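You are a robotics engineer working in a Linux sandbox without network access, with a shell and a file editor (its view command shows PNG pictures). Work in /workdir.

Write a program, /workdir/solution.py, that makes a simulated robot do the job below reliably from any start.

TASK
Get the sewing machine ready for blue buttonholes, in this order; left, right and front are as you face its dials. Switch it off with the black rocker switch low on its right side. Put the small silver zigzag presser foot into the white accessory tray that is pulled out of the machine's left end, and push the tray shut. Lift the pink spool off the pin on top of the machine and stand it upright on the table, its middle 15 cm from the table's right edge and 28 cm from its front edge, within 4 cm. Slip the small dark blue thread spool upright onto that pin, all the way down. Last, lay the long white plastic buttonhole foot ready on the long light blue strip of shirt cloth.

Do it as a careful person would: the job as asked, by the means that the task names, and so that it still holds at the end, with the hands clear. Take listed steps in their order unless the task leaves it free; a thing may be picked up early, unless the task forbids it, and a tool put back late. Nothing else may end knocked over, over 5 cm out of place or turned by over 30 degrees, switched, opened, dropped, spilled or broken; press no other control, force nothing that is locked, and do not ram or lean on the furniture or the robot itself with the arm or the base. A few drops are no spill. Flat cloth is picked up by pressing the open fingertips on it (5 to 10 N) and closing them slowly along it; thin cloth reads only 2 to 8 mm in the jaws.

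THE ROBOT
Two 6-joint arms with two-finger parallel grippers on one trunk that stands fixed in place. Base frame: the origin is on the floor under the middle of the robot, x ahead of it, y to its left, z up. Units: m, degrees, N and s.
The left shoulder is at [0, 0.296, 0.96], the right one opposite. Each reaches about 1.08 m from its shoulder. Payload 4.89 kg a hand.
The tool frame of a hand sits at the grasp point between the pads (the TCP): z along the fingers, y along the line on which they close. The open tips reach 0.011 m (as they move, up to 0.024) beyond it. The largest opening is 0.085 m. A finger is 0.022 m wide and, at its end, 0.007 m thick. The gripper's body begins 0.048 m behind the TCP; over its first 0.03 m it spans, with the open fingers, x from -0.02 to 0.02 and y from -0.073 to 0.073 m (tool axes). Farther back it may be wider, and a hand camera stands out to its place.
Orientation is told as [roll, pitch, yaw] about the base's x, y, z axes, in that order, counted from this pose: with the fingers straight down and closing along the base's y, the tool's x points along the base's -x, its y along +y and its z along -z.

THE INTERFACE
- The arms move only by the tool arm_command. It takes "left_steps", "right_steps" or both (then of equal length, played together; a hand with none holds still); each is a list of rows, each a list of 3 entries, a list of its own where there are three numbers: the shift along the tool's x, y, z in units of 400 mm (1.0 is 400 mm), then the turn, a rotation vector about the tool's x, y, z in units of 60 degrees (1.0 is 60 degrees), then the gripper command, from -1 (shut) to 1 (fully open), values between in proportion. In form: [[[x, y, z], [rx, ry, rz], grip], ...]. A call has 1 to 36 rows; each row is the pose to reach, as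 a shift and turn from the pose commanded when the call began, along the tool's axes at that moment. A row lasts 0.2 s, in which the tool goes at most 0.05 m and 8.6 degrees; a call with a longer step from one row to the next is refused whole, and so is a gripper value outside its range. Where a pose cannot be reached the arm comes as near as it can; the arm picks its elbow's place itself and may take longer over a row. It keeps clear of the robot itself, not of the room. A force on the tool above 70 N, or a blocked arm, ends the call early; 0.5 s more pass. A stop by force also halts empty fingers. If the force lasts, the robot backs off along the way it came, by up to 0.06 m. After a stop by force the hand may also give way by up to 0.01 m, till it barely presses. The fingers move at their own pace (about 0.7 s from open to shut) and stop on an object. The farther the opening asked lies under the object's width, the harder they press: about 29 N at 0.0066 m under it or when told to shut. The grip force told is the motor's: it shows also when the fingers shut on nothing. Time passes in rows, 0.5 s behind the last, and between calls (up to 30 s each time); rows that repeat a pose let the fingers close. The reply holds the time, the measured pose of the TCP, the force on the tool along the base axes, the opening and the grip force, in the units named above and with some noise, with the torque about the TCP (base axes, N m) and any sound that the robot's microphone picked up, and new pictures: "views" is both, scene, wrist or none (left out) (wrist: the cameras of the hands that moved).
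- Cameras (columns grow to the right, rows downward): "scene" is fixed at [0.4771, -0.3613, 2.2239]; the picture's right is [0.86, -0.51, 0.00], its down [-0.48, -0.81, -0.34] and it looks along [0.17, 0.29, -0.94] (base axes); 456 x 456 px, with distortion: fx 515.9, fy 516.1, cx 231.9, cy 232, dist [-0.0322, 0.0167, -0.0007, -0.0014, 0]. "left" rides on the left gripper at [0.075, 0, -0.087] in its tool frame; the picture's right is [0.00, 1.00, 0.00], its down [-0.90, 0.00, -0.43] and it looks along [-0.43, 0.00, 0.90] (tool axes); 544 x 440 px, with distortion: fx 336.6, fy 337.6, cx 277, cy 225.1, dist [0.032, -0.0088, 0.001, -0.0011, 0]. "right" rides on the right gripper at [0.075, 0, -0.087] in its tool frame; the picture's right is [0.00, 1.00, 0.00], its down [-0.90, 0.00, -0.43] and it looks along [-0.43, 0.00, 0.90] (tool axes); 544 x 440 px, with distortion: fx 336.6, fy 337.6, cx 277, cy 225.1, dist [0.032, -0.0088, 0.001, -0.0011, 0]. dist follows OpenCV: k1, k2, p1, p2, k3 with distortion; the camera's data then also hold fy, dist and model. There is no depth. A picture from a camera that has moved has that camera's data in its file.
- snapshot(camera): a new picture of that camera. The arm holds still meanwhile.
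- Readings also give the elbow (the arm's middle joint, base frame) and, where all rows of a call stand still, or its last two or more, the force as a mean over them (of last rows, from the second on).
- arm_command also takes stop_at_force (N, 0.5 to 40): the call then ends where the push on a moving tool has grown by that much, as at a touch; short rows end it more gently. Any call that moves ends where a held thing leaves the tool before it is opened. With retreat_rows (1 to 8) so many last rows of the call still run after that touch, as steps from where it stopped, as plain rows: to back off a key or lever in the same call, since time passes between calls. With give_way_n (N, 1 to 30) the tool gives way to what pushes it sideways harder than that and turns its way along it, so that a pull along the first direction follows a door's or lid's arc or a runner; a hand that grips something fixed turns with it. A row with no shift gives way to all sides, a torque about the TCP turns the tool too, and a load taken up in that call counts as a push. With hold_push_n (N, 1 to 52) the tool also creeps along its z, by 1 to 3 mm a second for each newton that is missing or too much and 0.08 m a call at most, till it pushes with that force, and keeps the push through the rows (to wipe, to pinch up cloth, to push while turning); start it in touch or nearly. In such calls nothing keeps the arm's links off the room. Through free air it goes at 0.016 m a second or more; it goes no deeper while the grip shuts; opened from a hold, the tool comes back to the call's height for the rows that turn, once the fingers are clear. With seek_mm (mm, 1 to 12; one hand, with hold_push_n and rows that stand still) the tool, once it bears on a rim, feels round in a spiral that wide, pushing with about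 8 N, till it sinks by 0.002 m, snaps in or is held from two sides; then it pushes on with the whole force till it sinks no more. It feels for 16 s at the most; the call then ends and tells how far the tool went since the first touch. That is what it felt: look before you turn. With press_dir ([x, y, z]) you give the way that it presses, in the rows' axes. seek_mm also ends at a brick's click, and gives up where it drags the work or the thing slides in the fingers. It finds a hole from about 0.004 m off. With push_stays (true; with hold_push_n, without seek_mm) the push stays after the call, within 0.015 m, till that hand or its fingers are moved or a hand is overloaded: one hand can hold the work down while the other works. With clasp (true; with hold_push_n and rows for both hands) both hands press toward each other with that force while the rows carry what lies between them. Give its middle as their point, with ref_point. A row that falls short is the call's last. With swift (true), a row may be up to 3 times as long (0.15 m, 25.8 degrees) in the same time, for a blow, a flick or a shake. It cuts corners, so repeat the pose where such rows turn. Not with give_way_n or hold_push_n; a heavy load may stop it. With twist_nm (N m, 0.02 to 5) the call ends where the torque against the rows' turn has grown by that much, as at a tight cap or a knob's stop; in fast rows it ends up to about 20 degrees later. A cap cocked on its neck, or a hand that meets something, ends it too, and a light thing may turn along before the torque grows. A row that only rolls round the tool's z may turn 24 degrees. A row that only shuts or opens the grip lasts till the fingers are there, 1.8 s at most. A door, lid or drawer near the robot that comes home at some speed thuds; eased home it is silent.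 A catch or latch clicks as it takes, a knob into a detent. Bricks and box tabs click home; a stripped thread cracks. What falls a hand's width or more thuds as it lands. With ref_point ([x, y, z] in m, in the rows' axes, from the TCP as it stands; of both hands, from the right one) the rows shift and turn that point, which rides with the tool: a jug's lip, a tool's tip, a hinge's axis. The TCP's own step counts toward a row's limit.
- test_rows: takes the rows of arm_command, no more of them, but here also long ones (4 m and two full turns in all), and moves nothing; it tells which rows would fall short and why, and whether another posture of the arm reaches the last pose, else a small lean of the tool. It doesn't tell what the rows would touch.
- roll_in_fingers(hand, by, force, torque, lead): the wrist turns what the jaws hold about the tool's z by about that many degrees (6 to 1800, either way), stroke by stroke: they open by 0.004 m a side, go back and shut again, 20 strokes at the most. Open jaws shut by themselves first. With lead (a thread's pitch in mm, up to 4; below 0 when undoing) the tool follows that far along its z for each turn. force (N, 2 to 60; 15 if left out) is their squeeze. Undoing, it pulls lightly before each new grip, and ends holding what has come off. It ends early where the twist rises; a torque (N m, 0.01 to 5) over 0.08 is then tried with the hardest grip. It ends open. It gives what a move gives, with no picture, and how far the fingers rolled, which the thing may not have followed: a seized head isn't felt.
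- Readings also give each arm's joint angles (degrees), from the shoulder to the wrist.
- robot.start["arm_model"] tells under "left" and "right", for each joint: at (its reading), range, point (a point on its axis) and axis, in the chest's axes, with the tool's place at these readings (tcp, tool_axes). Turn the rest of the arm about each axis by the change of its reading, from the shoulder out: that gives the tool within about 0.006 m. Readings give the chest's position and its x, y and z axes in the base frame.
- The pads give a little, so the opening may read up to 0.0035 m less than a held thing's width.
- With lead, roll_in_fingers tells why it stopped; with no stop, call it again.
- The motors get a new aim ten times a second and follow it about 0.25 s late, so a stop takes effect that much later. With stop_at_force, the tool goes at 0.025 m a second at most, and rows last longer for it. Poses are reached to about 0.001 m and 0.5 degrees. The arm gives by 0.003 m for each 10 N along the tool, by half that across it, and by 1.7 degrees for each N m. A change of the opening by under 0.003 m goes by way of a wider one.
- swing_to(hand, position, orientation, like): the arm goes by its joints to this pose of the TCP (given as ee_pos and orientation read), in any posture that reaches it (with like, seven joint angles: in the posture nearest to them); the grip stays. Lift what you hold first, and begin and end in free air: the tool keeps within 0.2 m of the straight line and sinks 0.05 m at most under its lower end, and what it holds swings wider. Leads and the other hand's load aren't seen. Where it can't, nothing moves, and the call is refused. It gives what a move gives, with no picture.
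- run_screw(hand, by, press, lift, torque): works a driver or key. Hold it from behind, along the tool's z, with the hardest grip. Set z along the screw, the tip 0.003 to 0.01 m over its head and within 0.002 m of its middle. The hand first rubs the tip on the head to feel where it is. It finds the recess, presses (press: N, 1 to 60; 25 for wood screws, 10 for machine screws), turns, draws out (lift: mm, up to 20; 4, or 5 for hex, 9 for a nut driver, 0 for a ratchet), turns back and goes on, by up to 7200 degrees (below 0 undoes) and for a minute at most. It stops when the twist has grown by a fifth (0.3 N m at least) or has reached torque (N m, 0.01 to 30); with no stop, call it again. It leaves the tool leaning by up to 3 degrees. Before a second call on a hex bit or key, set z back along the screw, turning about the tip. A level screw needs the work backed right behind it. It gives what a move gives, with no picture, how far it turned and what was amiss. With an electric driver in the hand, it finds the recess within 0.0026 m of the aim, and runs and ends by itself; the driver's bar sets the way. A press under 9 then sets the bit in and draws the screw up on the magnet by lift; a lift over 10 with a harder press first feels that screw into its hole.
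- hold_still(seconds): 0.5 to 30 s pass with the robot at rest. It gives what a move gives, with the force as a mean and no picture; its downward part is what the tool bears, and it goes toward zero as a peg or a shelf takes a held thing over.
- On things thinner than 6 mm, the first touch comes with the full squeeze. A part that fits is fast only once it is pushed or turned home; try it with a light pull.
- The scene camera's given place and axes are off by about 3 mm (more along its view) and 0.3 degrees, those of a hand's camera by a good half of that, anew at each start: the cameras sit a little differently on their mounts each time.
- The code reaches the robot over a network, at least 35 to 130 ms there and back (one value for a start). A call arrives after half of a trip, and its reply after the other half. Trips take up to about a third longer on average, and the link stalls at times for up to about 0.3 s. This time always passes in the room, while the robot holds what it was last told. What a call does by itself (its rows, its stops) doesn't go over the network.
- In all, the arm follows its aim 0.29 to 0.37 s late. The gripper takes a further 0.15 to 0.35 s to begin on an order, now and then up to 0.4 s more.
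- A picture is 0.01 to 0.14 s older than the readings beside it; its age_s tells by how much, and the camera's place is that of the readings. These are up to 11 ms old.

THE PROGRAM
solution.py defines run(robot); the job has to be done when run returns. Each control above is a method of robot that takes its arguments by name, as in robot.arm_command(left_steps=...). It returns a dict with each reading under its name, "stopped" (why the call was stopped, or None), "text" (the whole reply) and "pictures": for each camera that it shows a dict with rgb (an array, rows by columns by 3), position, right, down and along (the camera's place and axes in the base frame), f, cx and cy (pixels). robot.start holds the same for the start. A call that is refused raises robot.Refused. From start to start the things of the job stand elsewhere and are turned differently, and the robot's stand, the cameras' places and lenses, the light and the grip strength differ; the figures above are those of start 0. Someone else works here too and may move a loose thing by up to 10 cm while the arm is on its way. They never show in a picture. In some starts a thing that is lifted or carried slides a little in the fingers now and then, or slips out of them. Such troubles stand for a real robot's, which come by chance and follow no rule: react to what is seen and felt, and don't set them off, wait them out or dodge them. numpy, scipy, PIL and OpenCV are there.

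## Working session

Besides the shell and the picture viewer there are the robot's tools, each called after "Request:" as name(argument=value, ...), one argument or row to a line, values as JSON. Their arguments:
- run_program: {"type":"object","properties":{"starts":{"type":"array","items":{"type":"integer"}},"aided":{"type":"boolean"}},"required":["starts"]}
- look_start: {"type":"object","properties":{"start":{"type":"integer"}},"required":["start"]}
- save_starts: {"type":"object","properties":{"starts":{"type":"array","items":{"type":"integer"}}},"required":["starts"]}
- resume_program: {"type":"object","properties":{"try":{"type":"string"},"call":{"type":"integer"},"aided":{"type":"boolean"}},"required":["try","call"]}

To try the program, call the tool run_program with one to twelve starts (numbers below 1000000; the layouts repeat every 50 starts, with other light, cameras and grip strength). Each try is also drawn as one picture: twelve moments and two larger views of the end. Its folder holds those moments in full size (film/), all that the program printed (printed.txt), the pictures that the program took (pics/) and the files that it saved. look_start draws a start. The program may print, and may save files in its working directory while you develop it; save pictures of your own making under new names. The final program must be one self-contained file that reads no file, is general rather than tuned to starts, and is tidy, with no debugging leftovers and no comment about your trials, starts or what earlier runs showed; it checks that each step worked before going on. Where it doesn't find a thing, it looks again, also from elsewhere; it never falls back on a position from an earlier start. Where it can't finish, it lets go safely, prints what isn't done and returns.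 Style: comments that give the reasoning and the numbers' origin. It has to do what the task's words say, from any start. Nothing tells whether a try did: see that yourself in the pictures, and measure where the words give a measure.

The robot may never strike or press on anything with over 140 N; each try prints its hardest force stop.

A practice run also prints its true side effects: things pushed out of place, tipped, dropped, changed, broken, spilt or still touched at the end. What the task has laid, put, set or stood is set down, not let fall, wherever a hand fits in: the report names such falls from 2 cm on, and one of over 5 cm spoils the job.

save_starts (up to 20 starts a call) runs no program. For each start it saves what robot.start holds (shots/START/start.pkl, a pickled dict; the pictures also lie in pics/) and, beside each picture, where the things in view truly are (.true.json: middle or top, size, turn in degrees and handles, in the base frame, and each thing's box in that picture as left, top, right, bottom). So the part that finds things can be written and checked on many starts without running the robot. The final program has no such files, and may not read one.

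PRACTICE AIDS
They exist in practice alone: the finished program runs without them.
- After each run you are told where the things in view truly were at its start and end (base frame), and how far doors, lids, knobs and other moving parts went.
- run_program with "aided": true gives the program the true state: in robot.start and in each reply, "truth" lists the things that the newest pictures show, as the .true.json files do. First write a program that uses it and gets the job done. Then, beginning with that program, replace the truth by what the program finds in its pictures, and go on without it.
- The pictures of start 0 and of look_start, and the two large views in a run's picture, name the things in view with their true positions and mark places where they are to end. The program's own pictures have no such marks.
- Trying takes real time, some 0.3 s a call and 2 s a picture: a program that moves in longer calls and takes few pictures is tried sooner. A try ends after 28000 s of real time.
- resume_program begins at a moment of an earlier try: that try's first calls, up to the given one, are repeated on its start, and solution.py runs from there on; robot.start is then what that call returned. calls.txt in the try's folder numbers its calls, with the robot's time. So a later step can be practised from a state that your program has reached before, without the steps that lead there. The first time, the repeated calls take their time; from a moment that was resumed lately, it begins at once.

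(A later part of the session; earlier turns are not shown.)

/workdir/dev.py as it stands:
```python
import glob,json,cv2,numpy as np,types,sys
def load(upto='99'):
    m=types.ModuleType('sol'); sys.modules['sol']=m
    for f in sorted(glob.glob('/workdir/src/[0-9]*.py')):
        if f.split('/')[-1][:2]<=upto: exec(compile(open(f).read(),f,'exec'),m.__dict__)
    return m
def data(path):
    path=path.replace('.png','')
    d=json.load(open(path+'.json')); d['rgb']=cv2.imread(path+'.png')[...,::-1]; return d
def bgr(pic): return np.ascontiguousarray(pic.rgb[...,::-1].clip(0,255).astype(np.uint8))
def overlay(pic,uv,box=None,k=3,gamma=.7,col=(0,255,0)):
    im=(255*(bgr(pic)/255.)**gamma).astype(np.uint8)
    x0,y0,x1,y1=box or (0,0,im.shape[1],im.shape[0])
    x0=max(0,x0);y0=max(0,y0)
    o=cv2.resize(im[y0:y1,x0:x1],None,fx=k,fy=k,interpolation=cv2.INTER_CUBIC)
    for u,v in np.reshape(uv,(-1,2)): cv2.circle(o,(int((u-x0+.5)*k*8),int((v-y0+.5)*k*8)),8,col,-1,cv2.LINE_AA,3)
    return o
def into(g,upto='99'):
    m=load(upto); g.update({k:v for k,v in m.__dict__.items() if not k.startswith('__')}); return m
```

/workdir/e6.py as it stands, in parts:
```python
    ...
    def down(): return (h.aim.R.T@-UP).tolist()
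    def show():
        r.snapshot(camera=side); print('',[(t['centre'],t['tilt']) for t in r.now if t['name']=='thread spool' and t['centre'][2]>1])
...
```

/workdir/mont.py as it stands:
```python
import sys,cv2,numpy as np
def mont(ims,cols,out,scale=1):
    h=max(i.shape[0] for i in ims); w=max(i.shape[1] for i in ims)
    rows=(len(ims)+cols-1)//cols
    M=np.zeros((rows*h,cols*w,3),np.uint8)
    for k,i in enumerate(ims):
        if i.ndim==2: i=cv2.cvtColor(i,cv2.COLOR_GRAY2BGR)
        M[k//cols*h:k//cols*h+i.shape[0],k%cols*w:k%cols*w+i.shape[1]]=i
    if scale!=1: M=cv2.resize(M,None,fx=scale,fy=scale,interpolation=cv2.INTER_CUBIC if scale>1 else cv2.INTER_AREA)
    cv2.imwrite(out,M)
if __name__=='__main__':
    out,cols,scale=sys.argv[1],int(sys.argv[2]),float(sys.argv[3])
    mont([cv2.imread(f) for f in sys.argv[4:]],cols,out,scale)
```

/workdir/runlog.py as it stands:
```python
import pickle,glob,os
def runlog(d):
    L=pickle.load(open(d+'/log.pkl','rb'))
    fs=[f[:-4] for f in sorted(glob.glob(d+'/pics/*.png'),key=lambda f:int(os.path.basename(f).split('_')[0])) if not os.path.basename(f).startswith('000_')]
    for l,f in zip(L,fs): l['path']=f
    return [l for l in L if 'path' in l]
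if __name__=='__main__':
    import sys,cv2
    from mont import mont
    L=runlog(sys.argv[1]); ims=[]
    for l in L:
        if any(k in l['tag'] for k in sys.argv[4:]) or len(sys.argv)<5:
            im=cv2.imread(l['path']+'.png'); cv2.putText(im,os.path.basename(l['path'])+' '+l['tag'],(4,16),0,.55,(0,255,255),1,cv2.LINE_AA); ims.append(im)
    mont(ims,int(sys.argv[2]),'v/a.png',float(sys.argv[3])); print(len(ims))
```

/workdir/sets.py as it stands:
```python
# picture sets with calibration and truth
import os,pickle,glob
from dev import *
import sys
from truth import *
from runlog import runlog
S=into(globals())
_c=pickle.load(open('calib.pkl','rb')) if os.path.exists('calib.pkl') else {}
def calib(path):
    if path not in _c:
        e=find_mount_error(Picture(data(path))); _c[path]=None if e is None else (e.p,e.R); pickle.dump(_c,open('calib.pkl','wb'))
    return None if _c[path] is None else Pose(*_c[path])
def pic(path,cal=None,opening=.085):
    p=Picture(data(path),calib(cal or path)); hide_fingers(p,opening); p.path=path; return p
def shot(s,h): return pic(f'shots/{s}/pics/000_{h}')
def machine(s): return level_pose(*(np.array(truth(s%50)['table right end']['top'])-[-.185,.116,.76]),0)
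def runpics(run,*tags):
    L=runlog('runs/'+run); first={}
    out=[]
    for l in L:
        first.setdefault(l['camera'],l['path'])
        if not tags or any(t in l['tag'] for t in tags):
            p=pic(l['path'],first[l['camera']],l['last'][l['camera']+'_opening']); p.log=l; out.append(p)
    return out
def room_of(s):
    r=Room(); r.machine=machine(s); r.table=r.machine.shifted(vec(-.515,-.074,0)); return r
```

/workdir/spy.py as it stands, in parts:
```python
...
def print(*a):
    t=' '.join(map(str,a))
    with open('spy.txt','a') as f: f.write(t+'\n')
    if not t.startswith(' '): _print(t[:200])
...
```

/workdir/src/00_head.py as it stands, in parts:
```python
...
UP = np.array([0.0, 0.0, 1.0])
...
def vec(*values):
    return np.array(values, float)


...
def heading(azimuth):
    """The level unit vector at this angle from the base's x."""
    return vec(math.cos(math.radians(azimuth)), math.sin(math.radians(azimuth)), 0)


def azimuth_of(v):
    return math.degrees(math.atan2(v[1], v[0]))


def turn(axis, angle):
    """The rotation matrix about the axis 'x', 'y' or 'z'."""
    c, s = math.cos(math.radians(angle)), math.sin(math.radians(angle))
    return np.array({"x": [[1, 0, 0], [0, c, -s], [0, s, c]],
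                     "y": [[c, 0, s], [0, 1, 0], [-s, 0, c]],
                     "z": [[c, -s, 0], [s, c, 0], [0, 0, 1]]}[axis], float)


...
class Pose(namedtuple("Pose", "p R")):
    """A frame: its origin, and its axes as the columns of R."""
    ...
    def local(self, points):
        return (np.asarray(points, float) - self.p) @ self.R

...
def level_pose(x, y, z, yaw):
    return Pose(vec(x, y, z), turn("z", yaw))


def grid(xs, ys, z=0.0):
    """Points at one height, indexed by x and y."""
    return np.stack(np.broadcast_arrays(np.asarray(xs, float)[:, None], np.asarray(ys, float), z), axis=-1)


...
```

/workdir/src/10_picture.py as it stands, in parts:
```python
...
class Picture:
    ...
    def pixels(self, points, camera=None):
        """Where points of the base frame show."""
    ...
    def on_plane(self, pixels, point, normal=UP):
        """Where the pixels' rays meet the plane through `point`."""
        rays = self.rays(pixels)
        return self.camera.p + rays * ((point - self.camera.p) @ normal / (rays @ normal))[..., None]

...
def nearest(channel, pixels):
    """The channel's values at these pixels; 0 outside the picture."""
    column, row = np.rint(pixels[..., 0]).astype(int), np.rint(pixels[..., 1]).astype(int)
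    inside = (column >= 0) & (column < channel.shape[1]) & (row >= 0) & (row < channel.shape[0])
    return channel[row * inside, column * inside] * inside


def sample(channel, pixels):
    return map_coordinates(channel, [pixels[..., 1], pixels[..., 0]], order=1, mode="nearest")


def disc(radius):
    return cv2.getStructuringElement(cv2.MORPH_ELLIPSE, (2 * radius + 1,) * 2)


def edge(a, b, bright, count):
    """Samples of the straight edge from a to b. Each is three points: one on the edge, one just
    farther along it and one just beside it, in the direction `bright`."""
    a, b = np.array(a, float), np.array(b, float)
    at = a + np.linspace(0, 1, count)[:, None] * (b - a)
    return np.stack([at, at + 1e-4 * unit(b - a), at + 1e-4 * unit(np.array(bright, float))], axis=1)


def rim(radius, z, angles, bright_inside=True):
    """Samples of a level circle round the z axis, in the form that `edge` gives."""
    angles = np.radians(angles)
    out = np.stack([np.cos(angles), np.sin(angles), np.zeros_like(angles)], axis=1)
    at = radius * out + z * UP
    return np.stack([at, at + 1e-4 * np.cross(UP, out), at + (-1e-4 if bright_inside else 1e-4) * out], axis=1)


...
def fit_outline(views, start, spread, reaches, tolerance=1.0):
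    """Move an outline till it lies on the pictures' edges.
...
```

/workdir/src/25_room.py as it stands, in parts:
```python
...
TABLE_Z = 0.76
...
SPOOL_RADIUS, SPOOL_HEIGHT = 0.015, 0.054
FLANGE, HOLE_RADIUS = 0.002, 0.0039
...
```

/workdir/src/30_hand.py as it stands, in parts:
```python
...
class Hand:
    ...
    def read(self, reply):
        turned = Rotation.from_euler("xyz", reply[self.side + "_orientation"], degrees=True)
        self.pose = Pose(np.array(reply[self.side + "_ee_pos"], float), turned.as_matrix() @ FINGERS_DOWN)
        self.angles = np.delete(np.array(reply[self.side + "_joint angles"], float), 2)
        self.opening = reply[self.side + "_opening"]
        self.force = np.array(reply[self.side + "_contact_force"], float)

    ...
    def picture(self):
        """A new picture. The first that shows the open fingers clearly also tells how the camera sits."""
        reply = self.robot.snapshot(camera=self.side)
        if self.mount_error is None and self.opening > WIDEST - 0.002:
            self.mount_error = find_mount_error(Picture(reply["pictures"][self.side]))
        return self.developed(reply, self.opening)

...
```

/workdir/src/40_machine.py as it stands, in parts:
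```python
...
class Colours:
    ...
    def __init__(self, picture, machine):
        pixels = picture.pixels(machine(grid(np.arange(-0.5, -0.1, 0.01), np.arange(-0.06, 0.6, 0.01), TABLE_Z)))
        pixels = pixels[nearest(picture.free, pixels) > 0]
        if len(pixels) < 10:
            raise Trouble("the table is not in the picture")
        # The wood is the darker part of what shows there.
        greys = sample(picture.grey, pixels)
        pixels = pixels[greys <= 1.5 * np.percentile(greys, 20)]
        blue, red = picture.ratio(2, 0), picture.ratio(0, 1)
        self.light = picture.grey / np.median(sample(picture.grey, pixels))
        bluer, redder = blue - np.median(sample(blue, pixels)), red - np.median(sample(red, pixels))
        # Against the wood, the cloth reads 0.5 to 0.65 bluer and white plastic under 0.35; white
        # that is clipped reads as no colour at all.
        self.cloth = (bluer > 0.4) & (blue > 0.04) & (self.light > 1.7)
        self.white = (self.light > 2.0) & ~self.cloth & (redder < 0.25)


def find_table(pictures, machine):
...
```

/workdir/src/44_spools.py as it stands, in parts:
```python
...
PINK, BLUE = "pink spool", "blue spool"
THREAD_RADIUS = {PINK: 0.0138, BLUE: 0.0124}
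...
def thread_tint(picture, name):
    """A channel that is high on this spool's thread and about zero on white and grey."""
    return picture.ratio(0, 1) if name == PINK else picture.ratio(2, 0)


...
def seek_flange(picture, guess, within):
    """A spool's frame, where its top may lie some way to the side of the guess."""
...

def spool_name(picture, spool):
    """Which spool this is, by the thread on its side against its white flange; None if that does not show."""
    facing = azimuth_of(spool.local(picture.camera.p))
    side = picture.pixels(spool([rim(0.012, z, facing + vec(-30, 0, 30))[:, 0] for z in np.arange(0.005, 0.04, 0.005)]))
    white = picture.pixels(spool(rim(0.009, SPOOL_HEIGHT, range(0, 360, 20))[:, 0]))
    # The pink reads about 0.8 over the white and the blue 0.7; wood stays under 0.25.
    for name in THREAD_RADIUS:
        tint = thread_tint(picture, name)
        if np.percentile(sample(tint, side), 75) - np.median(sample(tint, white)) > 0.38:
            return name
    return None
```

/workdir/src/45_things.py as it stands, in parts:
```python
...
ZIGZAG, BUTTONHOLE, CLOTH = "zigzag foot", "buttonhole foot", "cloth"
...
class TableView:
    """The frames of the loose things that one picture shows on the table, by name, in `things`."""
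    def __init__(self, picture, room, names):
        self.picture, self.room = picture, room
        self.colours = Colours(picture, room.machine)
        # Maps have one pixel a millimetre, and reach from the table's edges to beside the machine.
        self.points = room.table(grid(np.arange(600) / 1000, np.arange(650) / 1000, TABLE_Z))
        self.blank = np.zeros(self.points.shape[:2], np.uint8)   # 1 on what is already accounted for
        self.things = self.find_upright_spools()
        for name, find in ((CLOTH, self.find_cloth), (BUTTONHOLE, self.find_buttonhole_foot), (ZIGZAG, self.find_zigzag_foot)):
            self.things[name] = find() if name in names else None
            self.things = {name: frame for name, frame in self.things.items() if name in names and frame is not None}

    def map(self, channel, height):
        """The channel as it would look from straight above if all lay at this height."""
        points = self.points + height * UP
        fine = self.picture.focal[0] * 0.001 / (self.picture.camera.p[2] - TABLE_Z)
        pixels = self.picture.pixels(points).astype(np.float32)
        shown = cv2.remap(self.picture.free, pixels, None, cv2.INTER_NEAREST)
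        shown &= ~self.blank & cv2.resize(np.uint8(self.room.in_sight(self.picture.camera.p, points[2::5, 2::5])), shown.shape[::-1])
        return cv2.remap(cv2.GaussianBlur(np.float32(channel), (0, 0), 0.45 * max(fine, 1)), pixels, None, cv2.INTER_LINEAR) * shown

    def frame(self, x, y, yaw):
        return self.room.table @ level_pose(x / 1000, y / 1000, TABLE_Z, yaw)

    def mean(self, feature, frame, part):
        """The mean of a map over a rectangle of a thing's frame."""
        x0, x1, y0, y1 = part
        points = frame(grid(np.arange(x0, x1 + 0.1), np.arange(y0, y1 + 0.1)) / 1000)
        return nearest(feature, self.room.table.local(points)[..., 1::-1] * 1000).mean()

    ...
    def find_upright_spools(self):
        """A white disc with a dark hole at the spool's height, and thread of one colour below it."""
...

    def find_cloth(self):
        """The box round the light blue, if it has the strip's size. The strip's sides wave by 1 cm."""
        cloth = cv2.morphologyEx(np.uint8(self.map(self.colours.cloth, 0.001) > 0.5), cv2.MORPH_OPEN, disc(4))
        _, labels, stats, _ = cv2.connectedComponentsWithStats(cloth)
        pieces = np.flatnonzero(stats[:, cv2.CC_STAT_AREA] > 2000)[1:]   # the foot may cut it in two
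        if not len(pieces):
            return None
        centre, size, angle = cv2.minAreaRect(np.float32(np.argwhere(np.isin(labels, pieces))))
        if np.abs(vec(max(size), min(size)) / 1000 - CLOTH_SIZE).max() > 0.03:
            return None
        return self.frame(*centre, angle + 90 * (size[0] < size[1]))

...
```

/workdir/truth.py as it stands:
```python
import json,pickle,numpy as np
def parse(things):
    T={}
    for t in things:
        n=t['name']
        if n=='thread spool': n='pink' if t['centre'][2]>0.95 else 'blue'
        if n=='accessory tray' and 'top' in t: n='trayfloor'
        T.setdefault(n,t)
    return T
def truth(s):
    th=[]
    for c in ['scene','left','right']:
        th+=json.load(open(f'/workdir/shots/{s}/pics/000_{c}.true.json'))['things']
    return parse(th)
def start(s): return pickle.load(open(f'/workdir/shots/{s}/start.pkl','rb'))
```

Request:
resume_program(
  try="016_start2",
  call=120,
  aided=true,
)

```text
start 2: the program ran to its end; ended at 275 s after 26 calls; force stops 0; side effects: spool pink tipped; bobbin was pushed out of place; spool pink was dropped, not set down; zigzag foot was dropped, not set down; zigzag presser foot was let fall 10 cm into its place; picture: runs/017_start2/film.png
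truly, at the start (base frame, m): power switch middle [0.774, -0.049, 0.818], turned to 12.0 degrees (shut -12.0, open 12.0); zigzag presser foot middle [0.495, 0.269, 0.763], turned 3.0 degrees; accessory tray top [0.779, 0.312, 0.782], turned -90.0 degrees; accessory tray middle [0.771, 0.354, 0.812], slid to 0.1 (shut 0.0, open 0.1); thread spool middle [0.82, 0.024, 1.081], turned -59.0 degrees; table right end top [0.635, 0.14, 0.76], turned -90.0 degrees; thread spool middle [0.505, 0.044, 0.787], turned -83.0 degrees; spool pin top [0.82, 0.024, 1.054], turned -90.0 degrees; white buttonhole foot middle [0.621, 0.221, 0.764], turned 106.0 degrees; shirt placket strip middle [0.382, 0.165, 0.761]; thread tension dial middle [0.734, 0.163, 1.008], turned to -0.0 degrees (shut -50.0, open 50.0); reverse key middle [0.737, 0.225, 0.972], slid to -0.0 (shut 0.0, open 0.003); start and stop key middle [0.737, 0.225, 0.946], slid to -0.0 (shut 0.0, open 0.003); stitch dial middle [0.731, 0.004, 1.0], turned to -60.0 degrees (shut -100.0, open 100.0); winder spindle middle [0.776, -0.006, 1.06], turned to -0.0 degrees (shut 0.0, open 360.0); bobbin winder middle [0.776, 0.001, 1.056], slid to 0.0 (shut 0.0, open 0.01)
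truly, at the end (base frame, m): power switch middle [0.774, -0.049, 0.818], turned to -12.0 degrees (shut -12.0, open 12.0); zigzag presser foot middle [0.57, 0.239, 0.763], turned 8.0 degrees; accessory tray middle [0.771, 0.254, 0.812], slid to 0.0 (shut 0.0, open 0.1); thread spool middle [0.724, 0.427, 0.775], turned 52.0 degrees; table right end top [0.635, 0.14, 0.76], turned -90.0 degrees; thread spool middle [0.505, 0.044, 0.787], turned -83.0 degrees; spool pin top [0.82, 0.024, 1.054], turned -90.0 degrees; white buttonhole foot middle [0.617, 0.243, 0.764], turned 134.0 degrees; shirt placket strip middle [0.382, 0.165, 0.761]; small button middle [0.61, 0.428, 0.761], turned -27.0 degrees; spare bobbin middle [0.679, 0.325, 0.766], turned -88.0 degrees; cotton sample piece middle [0.67, 0.533, 0.76]; large button middle [0.752, 0.467, 0.761], turned -63.0 degrees; buttonhole foot carriage middle [0.635, 0.262, 0.762], slid to 0.0001 (shut 0.0, open 0.034); button guide plate middle [0.577, 0.206, 0.763], slid to 0.012 (shut 0.012, open 0.028); bobbin cover latch middle [0.769, 0.229, 0.847], slid to -0.0 (shut 0.0, open 0.003)
truly, parts that move: power switch turns from -12 (shut) to 12 (open) degrees: 12 at the start, -12 to 12 on the way, -12 at the end; accessory tray slides from 0 (shut) to 100 (open) mm: 100 at the start, -0 to 100 on the way, 0 at the end; thread tension dial turns from -50 (shut) to 50 (open) degrees: -0 at the start, -0 to -0 on the way, 0 at the end; reverse key slides from 0 (shut) to 3 (open) mm: -0 at the start, -0 to -0 on the way, -0 at the end; start and stop key slides from 0 (shut) to 3 (open) mm: -0 at the start, -0 to -0 on the way, -0 at the end; stitch dial turns from -100 (shut) to 100 (open) degrees: -60 at the start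, -60 to -60 on the way, -60 at the end; winder spindle turns from 0 (shut) to 360 (open) degrees: -0 at the start, -0 to -0 on the way, -0 at the end; bobbin winder slides from 0 (shut) to 10 (open) mm: 0 at the start, 0 to 0 on the way, 0 at the end
the right hand finds no place to look from
the right hand finds no place to look from
```

```bash
cd /workdir; cat runs/017_start2/spy.txt | cut -c1-220; python3 runlog.py runs/017_start2 4 0.8
```

```text
  1 245.2 r 7 [0.6455, 0.067, 1.1639] [0.2, 52.0, -129.8] F [0.5, -0.6, -0.7] w 0.0288  
  2 247.1 r 6 [0.6439, 0.0685, 1.0434] [0.1, 52.0, -129.7] F [0.4, -0.3, -0.5] w 0.0288  
  3 248.7 r 1 [0.6439, 0.0685, 1.0436] [0.1, 52.0, -129.7] F [0.4, 0.4, -0.1] w 0.0853  heard: thud, thud 
   ! MOVED white buttonhole foot [([0.621, 0.221, 0.764], 0)] -> [0.617, 0.243, 0.764] 0
   ! MOVED thread spool [([0.649, 0.075, 1.029], 0), ([0.505, 0.044, 0.787], 0)] -> [0.743, 0.451, 0.775] 90
  4 snapshot scene 
 [([0.743, 0.451, 0.775], 90, -128.0), ([0.505, 0.044, 0.787], 0, -83.0)]
  5 snapshot scene 
 [([0.743, 0.45, 0.775], 90, -128.0), ([0.505, 0.044, 0.787], 0, -83.0)]
  6 snapshot scene 
 [([0.742, 0.449, 0.774], 90, -128.0), ([0.505, 0.044, 0.787], 0, -83.0)]
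  7 snapshot scene 
 [([0.74, 0.447, 0.775], 90, -128.0), ([0.505, 0.044, 0.787], 0, -83.0)]
 [{'name': 'thread spool', 'centre': [0.74, 0.447, 0.775], 'size': [0.029, 0.029, 0.054], 'yaw': -128.0, 'tilt': 90, 'foot_top_z': [0.756, 0.793]}, {'name': 'thread spool', 'centre': [0.505, 0.044, 0.787], 'size': [0.029
  9 253.3 r 13 [0.6908, 0.3567, 0.9507] [-0.1, 30.0, -120.0] F [-0.4, -0.5, 0.9] w 0.0853  
   ! MOVED thread spool [([0.743, 0.451, 0.775], 90), ([0.505, 0.044, 0.787], 0)] -> [0.724, 0.427, 0.775] 90
  10 snapshot right 
   = find_mount_error P[-0.0014, 0.0006, 0.0018] yaw 0.2 lean [-0.0, 0.0] 0.2s
 [([0.724, 0.427, 0.775], 90, 52.0), ([0.505, 0.044, 0.787], 0, -83.0)]
  12 255.3 r 2 [0.6899, 0.3572, 0.9506] [-0.1, 30.1, -120.0] F [-0.8, -0.6, 0.5] w 0.0853  
  13 snapshot right 
 [([0.724, 0.427, 0.775], 90, 52.0), ([0.505, 0.044, 0.787], 0, -83.0)]
  15 262.5 r 22 [0.6805, 0.3782, 0.9204] [14.0, -30.2, 18.6] F [0.3, -0.1, -1.1] w 0.0853  
  16 267.4 r 21 [0.6676, 0.3972, 0.897] [-30.7, 23.5, 157.1] F [0.2, 0.4, -0.6] w 0.0853  
  17 269.8 r 9 [0.664, 0.4024, 0.8401] [0.0, 39.9, -150.2] F [0.2, -0.8, 0.1] w 0.0853  
  18 snapshot right 
 [([0.724, 0.427, 0.775], 90, 52.0), ([0.505, 0.044, 0.787], 0, -83.0)]
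the right hand finds no place to look from
  20 272.1 r 2 [0.6557, 0.3976, 0.858] [0.0, 39.9, -150.3] F [-0.1, -0.4, -0.9] w 0.0853  
  21 snapshot right 
 [([0.724, 0.427, 0.775], 90, 52.0), ([0.505, 0.044, 0.787], 0, -83.0)]
  23 274.9 r 5 [0.6335, 0.4178, 0.8393] [-0.1, 49.9, -164.8] F [-0.1, 0.0, -0.9] w 0.0853  
  24 snapshot right 
 [([0.724, 0.427, 0.775], 90, 52.0), ([0.505, 0.044, 0.787], 0, -83.0)]
the right hand finds no place to look from
9
```

View /workdir/v/a.png

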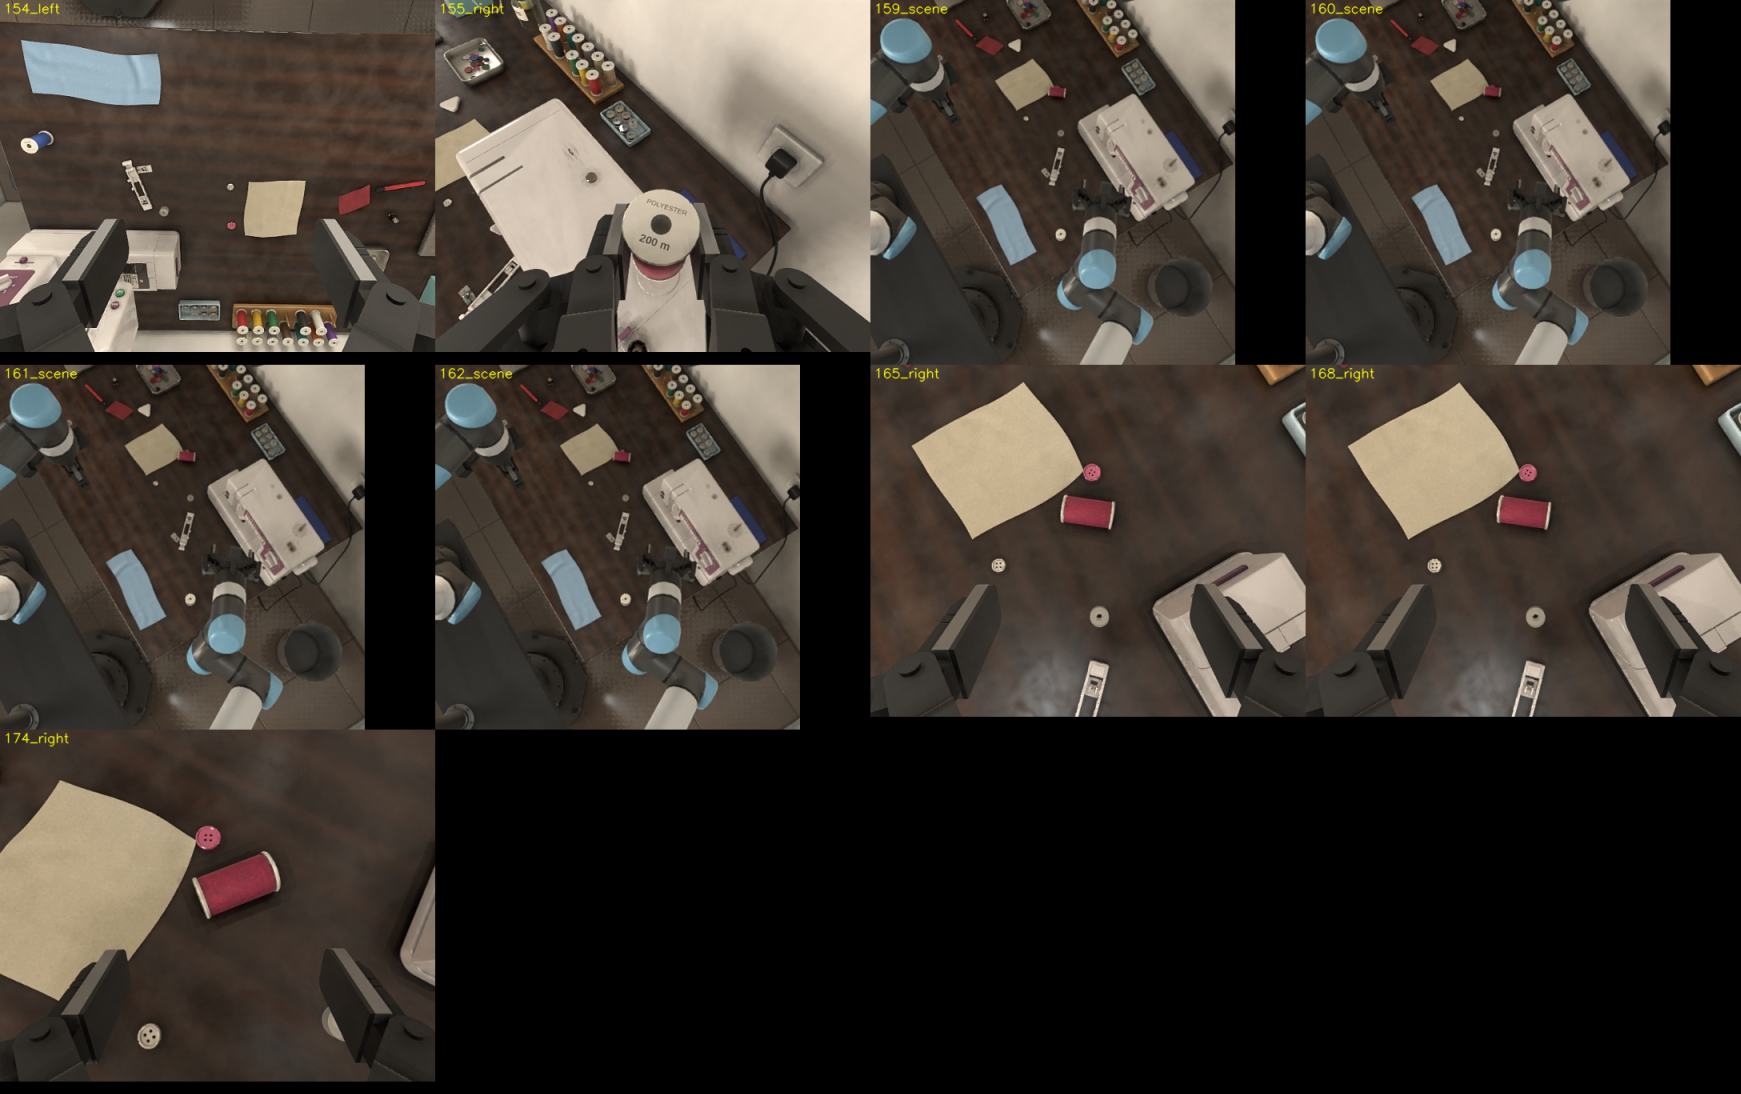

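```bash
cd /workdir; ls runs/017_start2/pics | tail -8; python3 - <<'E'
import cv2,glob
from mont import mont
f=sorted(glob.glob('runs/017_start2/pics/*right.png'))[-2:]
mont([cv2.imread(x) for x in f],2,'v/a.png',1.3)
E
```

```text
168_right.json
168_right.png
174_right.json
174_right.png
177_right.json
177_right.png
180_right.json
180_right.png
```

View /workdir/v/a.png

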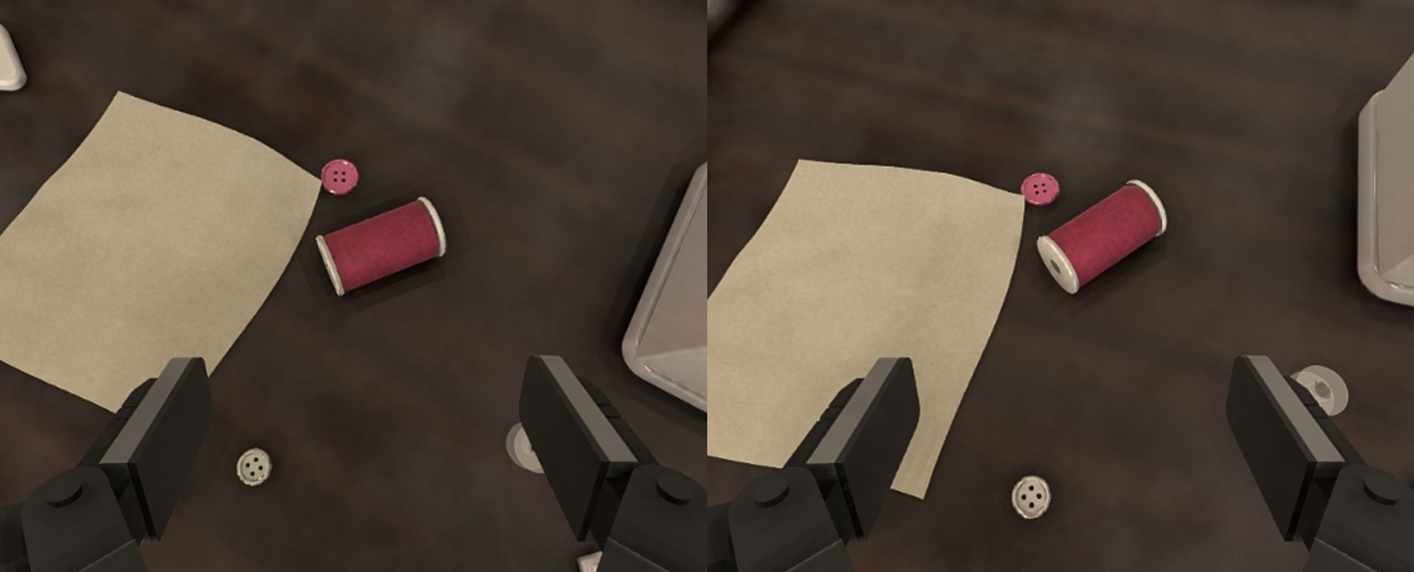

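```bash
cd /workdir; cp -r src /tmp/src_before_lying; python3 - <<'E'
p='src/44_spools.py'; s=open(p).read()
s=s.replace('''def spool_name(picture, spool):''','''def lying(middle):
    """The frame of a spool that lies along the x of the level frame `middle`, with its own x down."""
    return middle @ Pose(vec(-SPOOL_HEIGHT / 2, 0, SPOOL_RADIUS), turn("y", 90))


def end_for_end(spool):
    return spool @ Pose(SPOOL_HEIGHT * UP, turn("x", 180))


def fit_lying_spool(picture, middle, name):
    """A lying spool's frame from the outline of its thread; or None. Either end may be its top."""
    eye, radius = lying(middle).local(picture.camera.p), THREAD_RADIUS[name]
    facing = azimuth_of(eye)
    edges = [edge(radius * out + 0.012 * UP, radius * out + 0.042 * UP, -out, 12)
             for out in (heading(facing - 88), heading(facing + 88))]
    for z, inward in ((FLANGE, 1), (SPOOL_HEIGHT - FLANGE, -1)):
        # Seen from beyond an end, that flange's rim hides the last of the thread.
        arc = rim(SPOOL_RADIUS if inward * (eye[2] - z) < 0 else radius, z, facing + np.linspace(-45, 45, 10))
        arc[:, 2] = arc[:, 0] + 1e-4 * inward * UP
        edges.append(arc)
    edges = np.vstack(edges)

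    def frame(values):
        return lying(middle @ level_pose(values[0], values[1], 0, values[2]))

    fit = fit_outline([(thread_tint(picture, name), 0.08, lambda values: picture.pixels(frame(values)(edges)))],
                      np.zeros(3), [0.005, 0.003, 6], [10, 5, 3], 1.5)
    return frame(fit.values) if fit.support > 0.75 else None


def label_contrast(picture, spool):
    """How much darker than the rest the darkest marks on the spool's top end are; None if that does not show."""
    spool = seek_flange(picture, spool, 0.003)
    if spool is None:
        return None
    face = [rim(radius, SPOOL_HEIGHT, range(0, 360, 5))[:, 0] for radius in np.arange(0.0065, 0.0116, 0.001)]
    greys = sample(picture.grey, picture.pixels(spool(face)))
    return 1 - np.percentile(greys, 5) / np.median(greys)


def spool_name(picture, spool):''')
open(p,'w').write(s)

p='src/40_machine.py'; s=open(p).read()
s=s.replace("np.arange(-0.06, 0.6, 0.01)","np.arange(-0.06, 0.9, 0.01)")
s=s.replace('''        self.white = (self.light > 2.0) & ~self.cloth & (redder < 0.25)
''','''        self.white = (self.light > 2.0) & ~self.cloth & (redder < 0.25)
        self.thread = {PINK: redder > 0.3, BLUE: bluer > 0.85}   # they read about 0.6 and 1.1
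''')
open(p,'w').write(s)

p='src/45_things.py'; s=open(p).read()
a=s.index("        # Maps have one pixel"); b=s.index("    def map(")
s=s[:a]+'''        # Maps have one pixel a millimetre. They cover 0.6 by 0.65 m of the table, round where the camera looks.
        middle = room.table.local(picture.on_plane(picture.centre, TABLE_Z * UP))
        self.corner = room.table @ level_pose(*np.clip(middle[:2] - 0.35, 0, [0.15, 0.6]), TABLE_Z, 0)
        self.points = self.corner(grid(np.arange(600) / 1000, np.arange(650) / 1000))
        self.blank = np.zeros(self.points.shape[:2], np.uint8)   # 1 on what is already accounted for
        self.things = {name: spool for name, spool in self.find_upright_spools().items() if name in names}
        for name, find in ((PINK, lambda: self.find_lying_spool(PINK)), (BLUE, lambda: self.find_lying_spool(BLUE)),
                           (CLOTH, self.find_cloth), (BUTTONHOLE, self.find_buttonhole_foot), (ZIGZAG, self.find_zigzag_foot)):
            frame = find() if name in names and name not in self.things else None
            if frame is not None:
                self.things[name] = frame

'''+s[b:]
s=s.replace("return self.room.table @ level_pose(x / 1000, y / 1000, TABLE_Z, yaw)","return self.corner @ level_pose(x / 1000, y / 1000, 0, yaw)")
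s=s.replace("nearest(feature, self.room.table.local(points)","nearest(feature, self.corner.local(points)")
s=s.replace('''    def find_cloth(self):''','''    def find_lying_spool(self, name):
        """A patch of the thread's colour and size, 50 by 27 mm, that the spool's outline fits."""
        thread = cv2.morphologyEx(np.uint8(self.map(self.colours.thread[name], SPOOL_RADIUS) > 0.5), cv2.MORPH_OPEN, disc(4))
        count, labels = cv2.connectedComponents(thread)
        for label in range(1, count):
            centre, size, angle = cv2.minAreaRect(np.float32(np.argwhere(labels == label)))
            if 40 < max(size) < 75 and 18 < min(size) < 45:
                spool = fit_lying_spool(self.picture, self.frame(*centre, angle + 90 * (size[0] < size[1])), name)
                if spool is not None:
                    return spool
        return None

    def find_cloth(self):''')
open(p,'w').write(s)
E
cat > t13.py <<'E'
from sets import *
from mont import mont
import glob
r=room_of(2); r.tray_out=0; ims=[]
for f in sorted(glob.glob('runs/017_start2/pics/1*right.png'))[1:]:
    p=pic(f[:-4]); v=TableView(p,r,{PINK,BLUE}); s=v.things.get(PINK)
    print(f,{k:(x([0,0,.027]).round(4),round(azimuth_of(x.R[:,2]))) for k,x in v.things.items()},s and [label_contrast(p,x) for x in(s,end_for_end(s)) if x.local(p.camera.p)[2]>.1])
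E
python3 t13.py
```

```text
runs/017_start2/pics/165_right.png {} None
runs/017_start2/pics/168_right.png {} None
runs/017_start2/pics/174_right.png {} None
runs/017_start2/pics/177_right.png {} None
runs/017_start2/pics/180_right.png {} None
```

```bash
cd /workdir; cat > t13b.py <<'E'
from sets import *
from mont import mont
import glob
r=room_of(2); r.tray_out=0; ims=[]
for f in sorted(glob.glob('runs/017_start2/pics/1*right.png'))[2:]:
    p=pic(f[:-4]); v=TableView(p,r,set())
    th=np.uint8(v.map(v.colours.thread[PINK],.015)>.5); print(th.sum(), v.corner.p)
    if th.sum()>100:
        th=cv2.morphologyEx(th,cv2.MORPH_OPEN,disc(4)); n,l=cv2.connectedComponents(th)
        for k in range(1,n): print(cv2.minAreaRect(np.float32(np.argwhere(l==k))))
    ims.append(np.uint8(v.colours.thread[PINK])*255//2+p.free*100)
mont(ims,4,'v/a.png',.7)
E
python3 t13b.py
```

```text
1835 [0.36075647 0.04661536 0.76      ]
((363.3000183105469, 381.9000549316406), (31.80000114440918, 49.80000305175781), 53.13010025024414)
((390.5, 416.5), (19.0, 19.0), 90.0)
1894 [0.35768243 0.07898905 0.76      ]
((369.203125, 347.02392578125), (31.684478759765625, 51.92618942260742), 51.709835052490234)
((389.5, 384.0), (17.0, 18.0), 0.0)
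1895 [0.35358834 0.07622668 0.76      ]
((373.1861267089844, 349.7823181152344), (31.902057647705078, 51.672340393066406), 51.8427734375)
((393.0, 386.5), (19.0, 16.0), 90.0)
1968 [0.34929537 0.08687803 0.76      ]
((379.7035217285156, 337.30438232421875), (33.25002670288086, 54.64911651611328), 51.8427734375)
((393.5, 376.5), (19.0, 19.0), 90.0)
```

View /workdir/v/a.png

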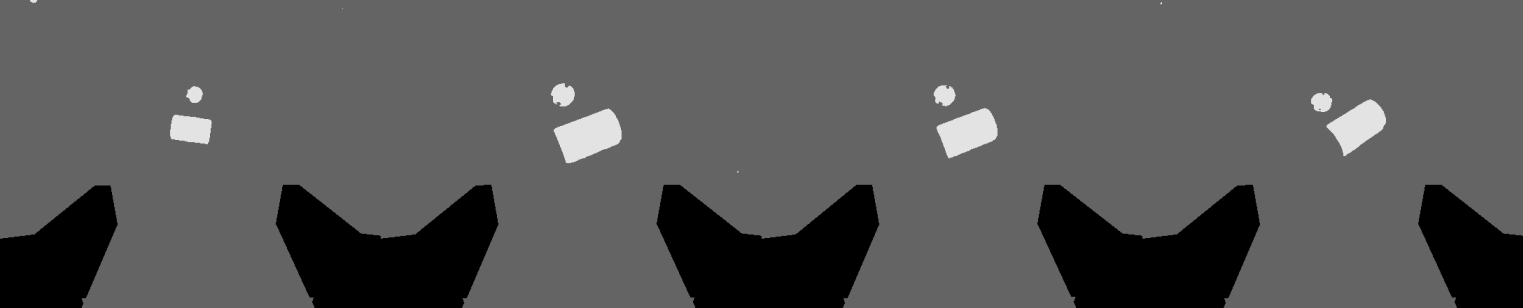

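```bash
cd /workdir; cat > t13b.py <<'E'
from sets import *
from mont import mont
import glob
r=room_of(2); r.tray_out=0; ims=[]
fo=S.fit_outline
def spy(views,*a,**k):
    f=fo(views,*a,**k)
    if len(a[1])==3 and a[1][2]==6:
        uv=views[0][2](f.values)[:,0]; c=uv.mean(0).astype(int); print(f)
        ims.append(overlay(p,uv,(c[0]-60,c[1]-50,c[0]+60,c[1]+50),3))
    return f
S.fit_outline=spy
for f in sorted(glob.glob('runs/017_start2/pics/1*right.png'))[2:]:
    p=pic(f[:-4]); v=TableView(p,r,{PINK})
mont(ims,4,'v/a.png',1)
E
python3 t13b.py
```

```text
Fit(values=array([-1.83519831e-03, -1.61663043e-04, -8.90343626e+00]), support=np.float64(0.4772727272727273))
Fit(values=array([ 3.61990193e-03, -5.79744373e-05,  6.56348742e+00]), support=np.float64(0.5227272727272727))
Fit(values=array([3.56323474e-03, 7.43521263e-05, 7.21097599e+00]), support=np.float64(0.5909090909090909))
Fit(values=array([5.92211848e-03, 6.22875085e-05, 5.78130968e+00]), support=np.float64(0.5227272727272727))
```

View /workdir/v/a.png

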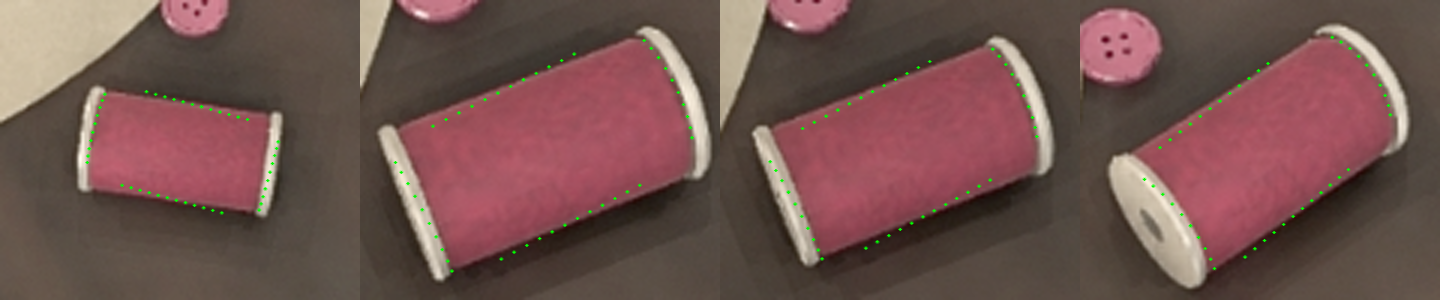

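```bash
cd /workdir; python3 - <<'E'
p='src/44_spools.py'; s=open(p).read()
a=s.index("    edges = [edge(radius * out"); b=s.index("def label_contrast")
s=s[:a]+'''    sides = np.vstack([edge(radius * out + 0.012 * UP, radius * out + 0.042 * UP, -out, 12)
                       for out in (heading(facing - 88), heading(facing + 88))])
    ends = []
    for z, inward in ((0.003, 1), (SPOOL_HEIGHT - 0.003, -1)):
        # Seen from beyond an end, that flange's rim hides the last of the thread.
        ends.append(rim(SPOOL_RADIUS if inward * (eye[2] - z) < 0 else radius, z, facing + np.linspace(-45, 45, 10)))
        ends[-1][:, 2] = ends[-1][:, 0] + 1e-4 * inward * UP

    def frame(values):
        return lying(middle @ level_pose(values[0], values[1], 0, values[2]))

    def outline(values):
        """The colour bleeds over its edge, so the thread's width is fitted too."""
        return picture.pixels(frame(values)(np.vstack([sides * [1 + values[3], 1 + values[3], 1]] + ends)))

    fit = fit_outline([(thread_tint(picture, name), 0.08, outline)], np.zeros(4), [0.005, 0.003, 5, 0.06], [10, 5, 3], 1.5)
    return frame(fit.values) if fit.support > 0.7 else None


'''+s[b:]
open(p,'w').write(s)
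E
sed -i 's/len(a\[1\])==3 and a\[1\]\[2\]==6/len(a[1])==4/' t13b.py; python3 t13b.py; python3 t13.py
```

```text
Fit(values=array([-6.70710743e-04, -7.47980336e-05, -1.43778687e+00,  1.15426679e-01]), support=np.float64(1.0))
Fit(values=array([2.61387373e-03, 4.27786847e-05, 5.47030225e-02, 9.41308388e-02]), support=np.float64(1.0))
Fit(values=array([ 2.54430049e-03,  9.47648598e-05, -9.62364931e-02,  1.02097362e-01]), support=np.float64(1.0))
Fit(values=array([ 5.08645861e-03,  3.81724645e-05, -1.30142716e-01,  9.67841886e-02]), support=np.float64(1.0))
runs/017_start2/pics/165_right.png {'pink spool': (array([0.7248, 0.4285, 0.775 ]), 142)} []
runs/017_start2/pics/168_right.png {'pink spool': (array([0.7246, 0.4282, 0.775 ]), 142)} []
runs/017_start2/pics/174_right.png {'pink spool': (array([0.7248, 0.4276, 0.775 ]), 142)} []
runs/017_start2/pics/177_right.png {'pink spool': (array([0.7247, 0.4275, 0.775 ]), 142)} []
runs/017_start2/pics/180_right.png {'pink spool': (array([0.725 , 0.4273, 0.775 ]), 142)} [np.float32(0.18672925)]
```

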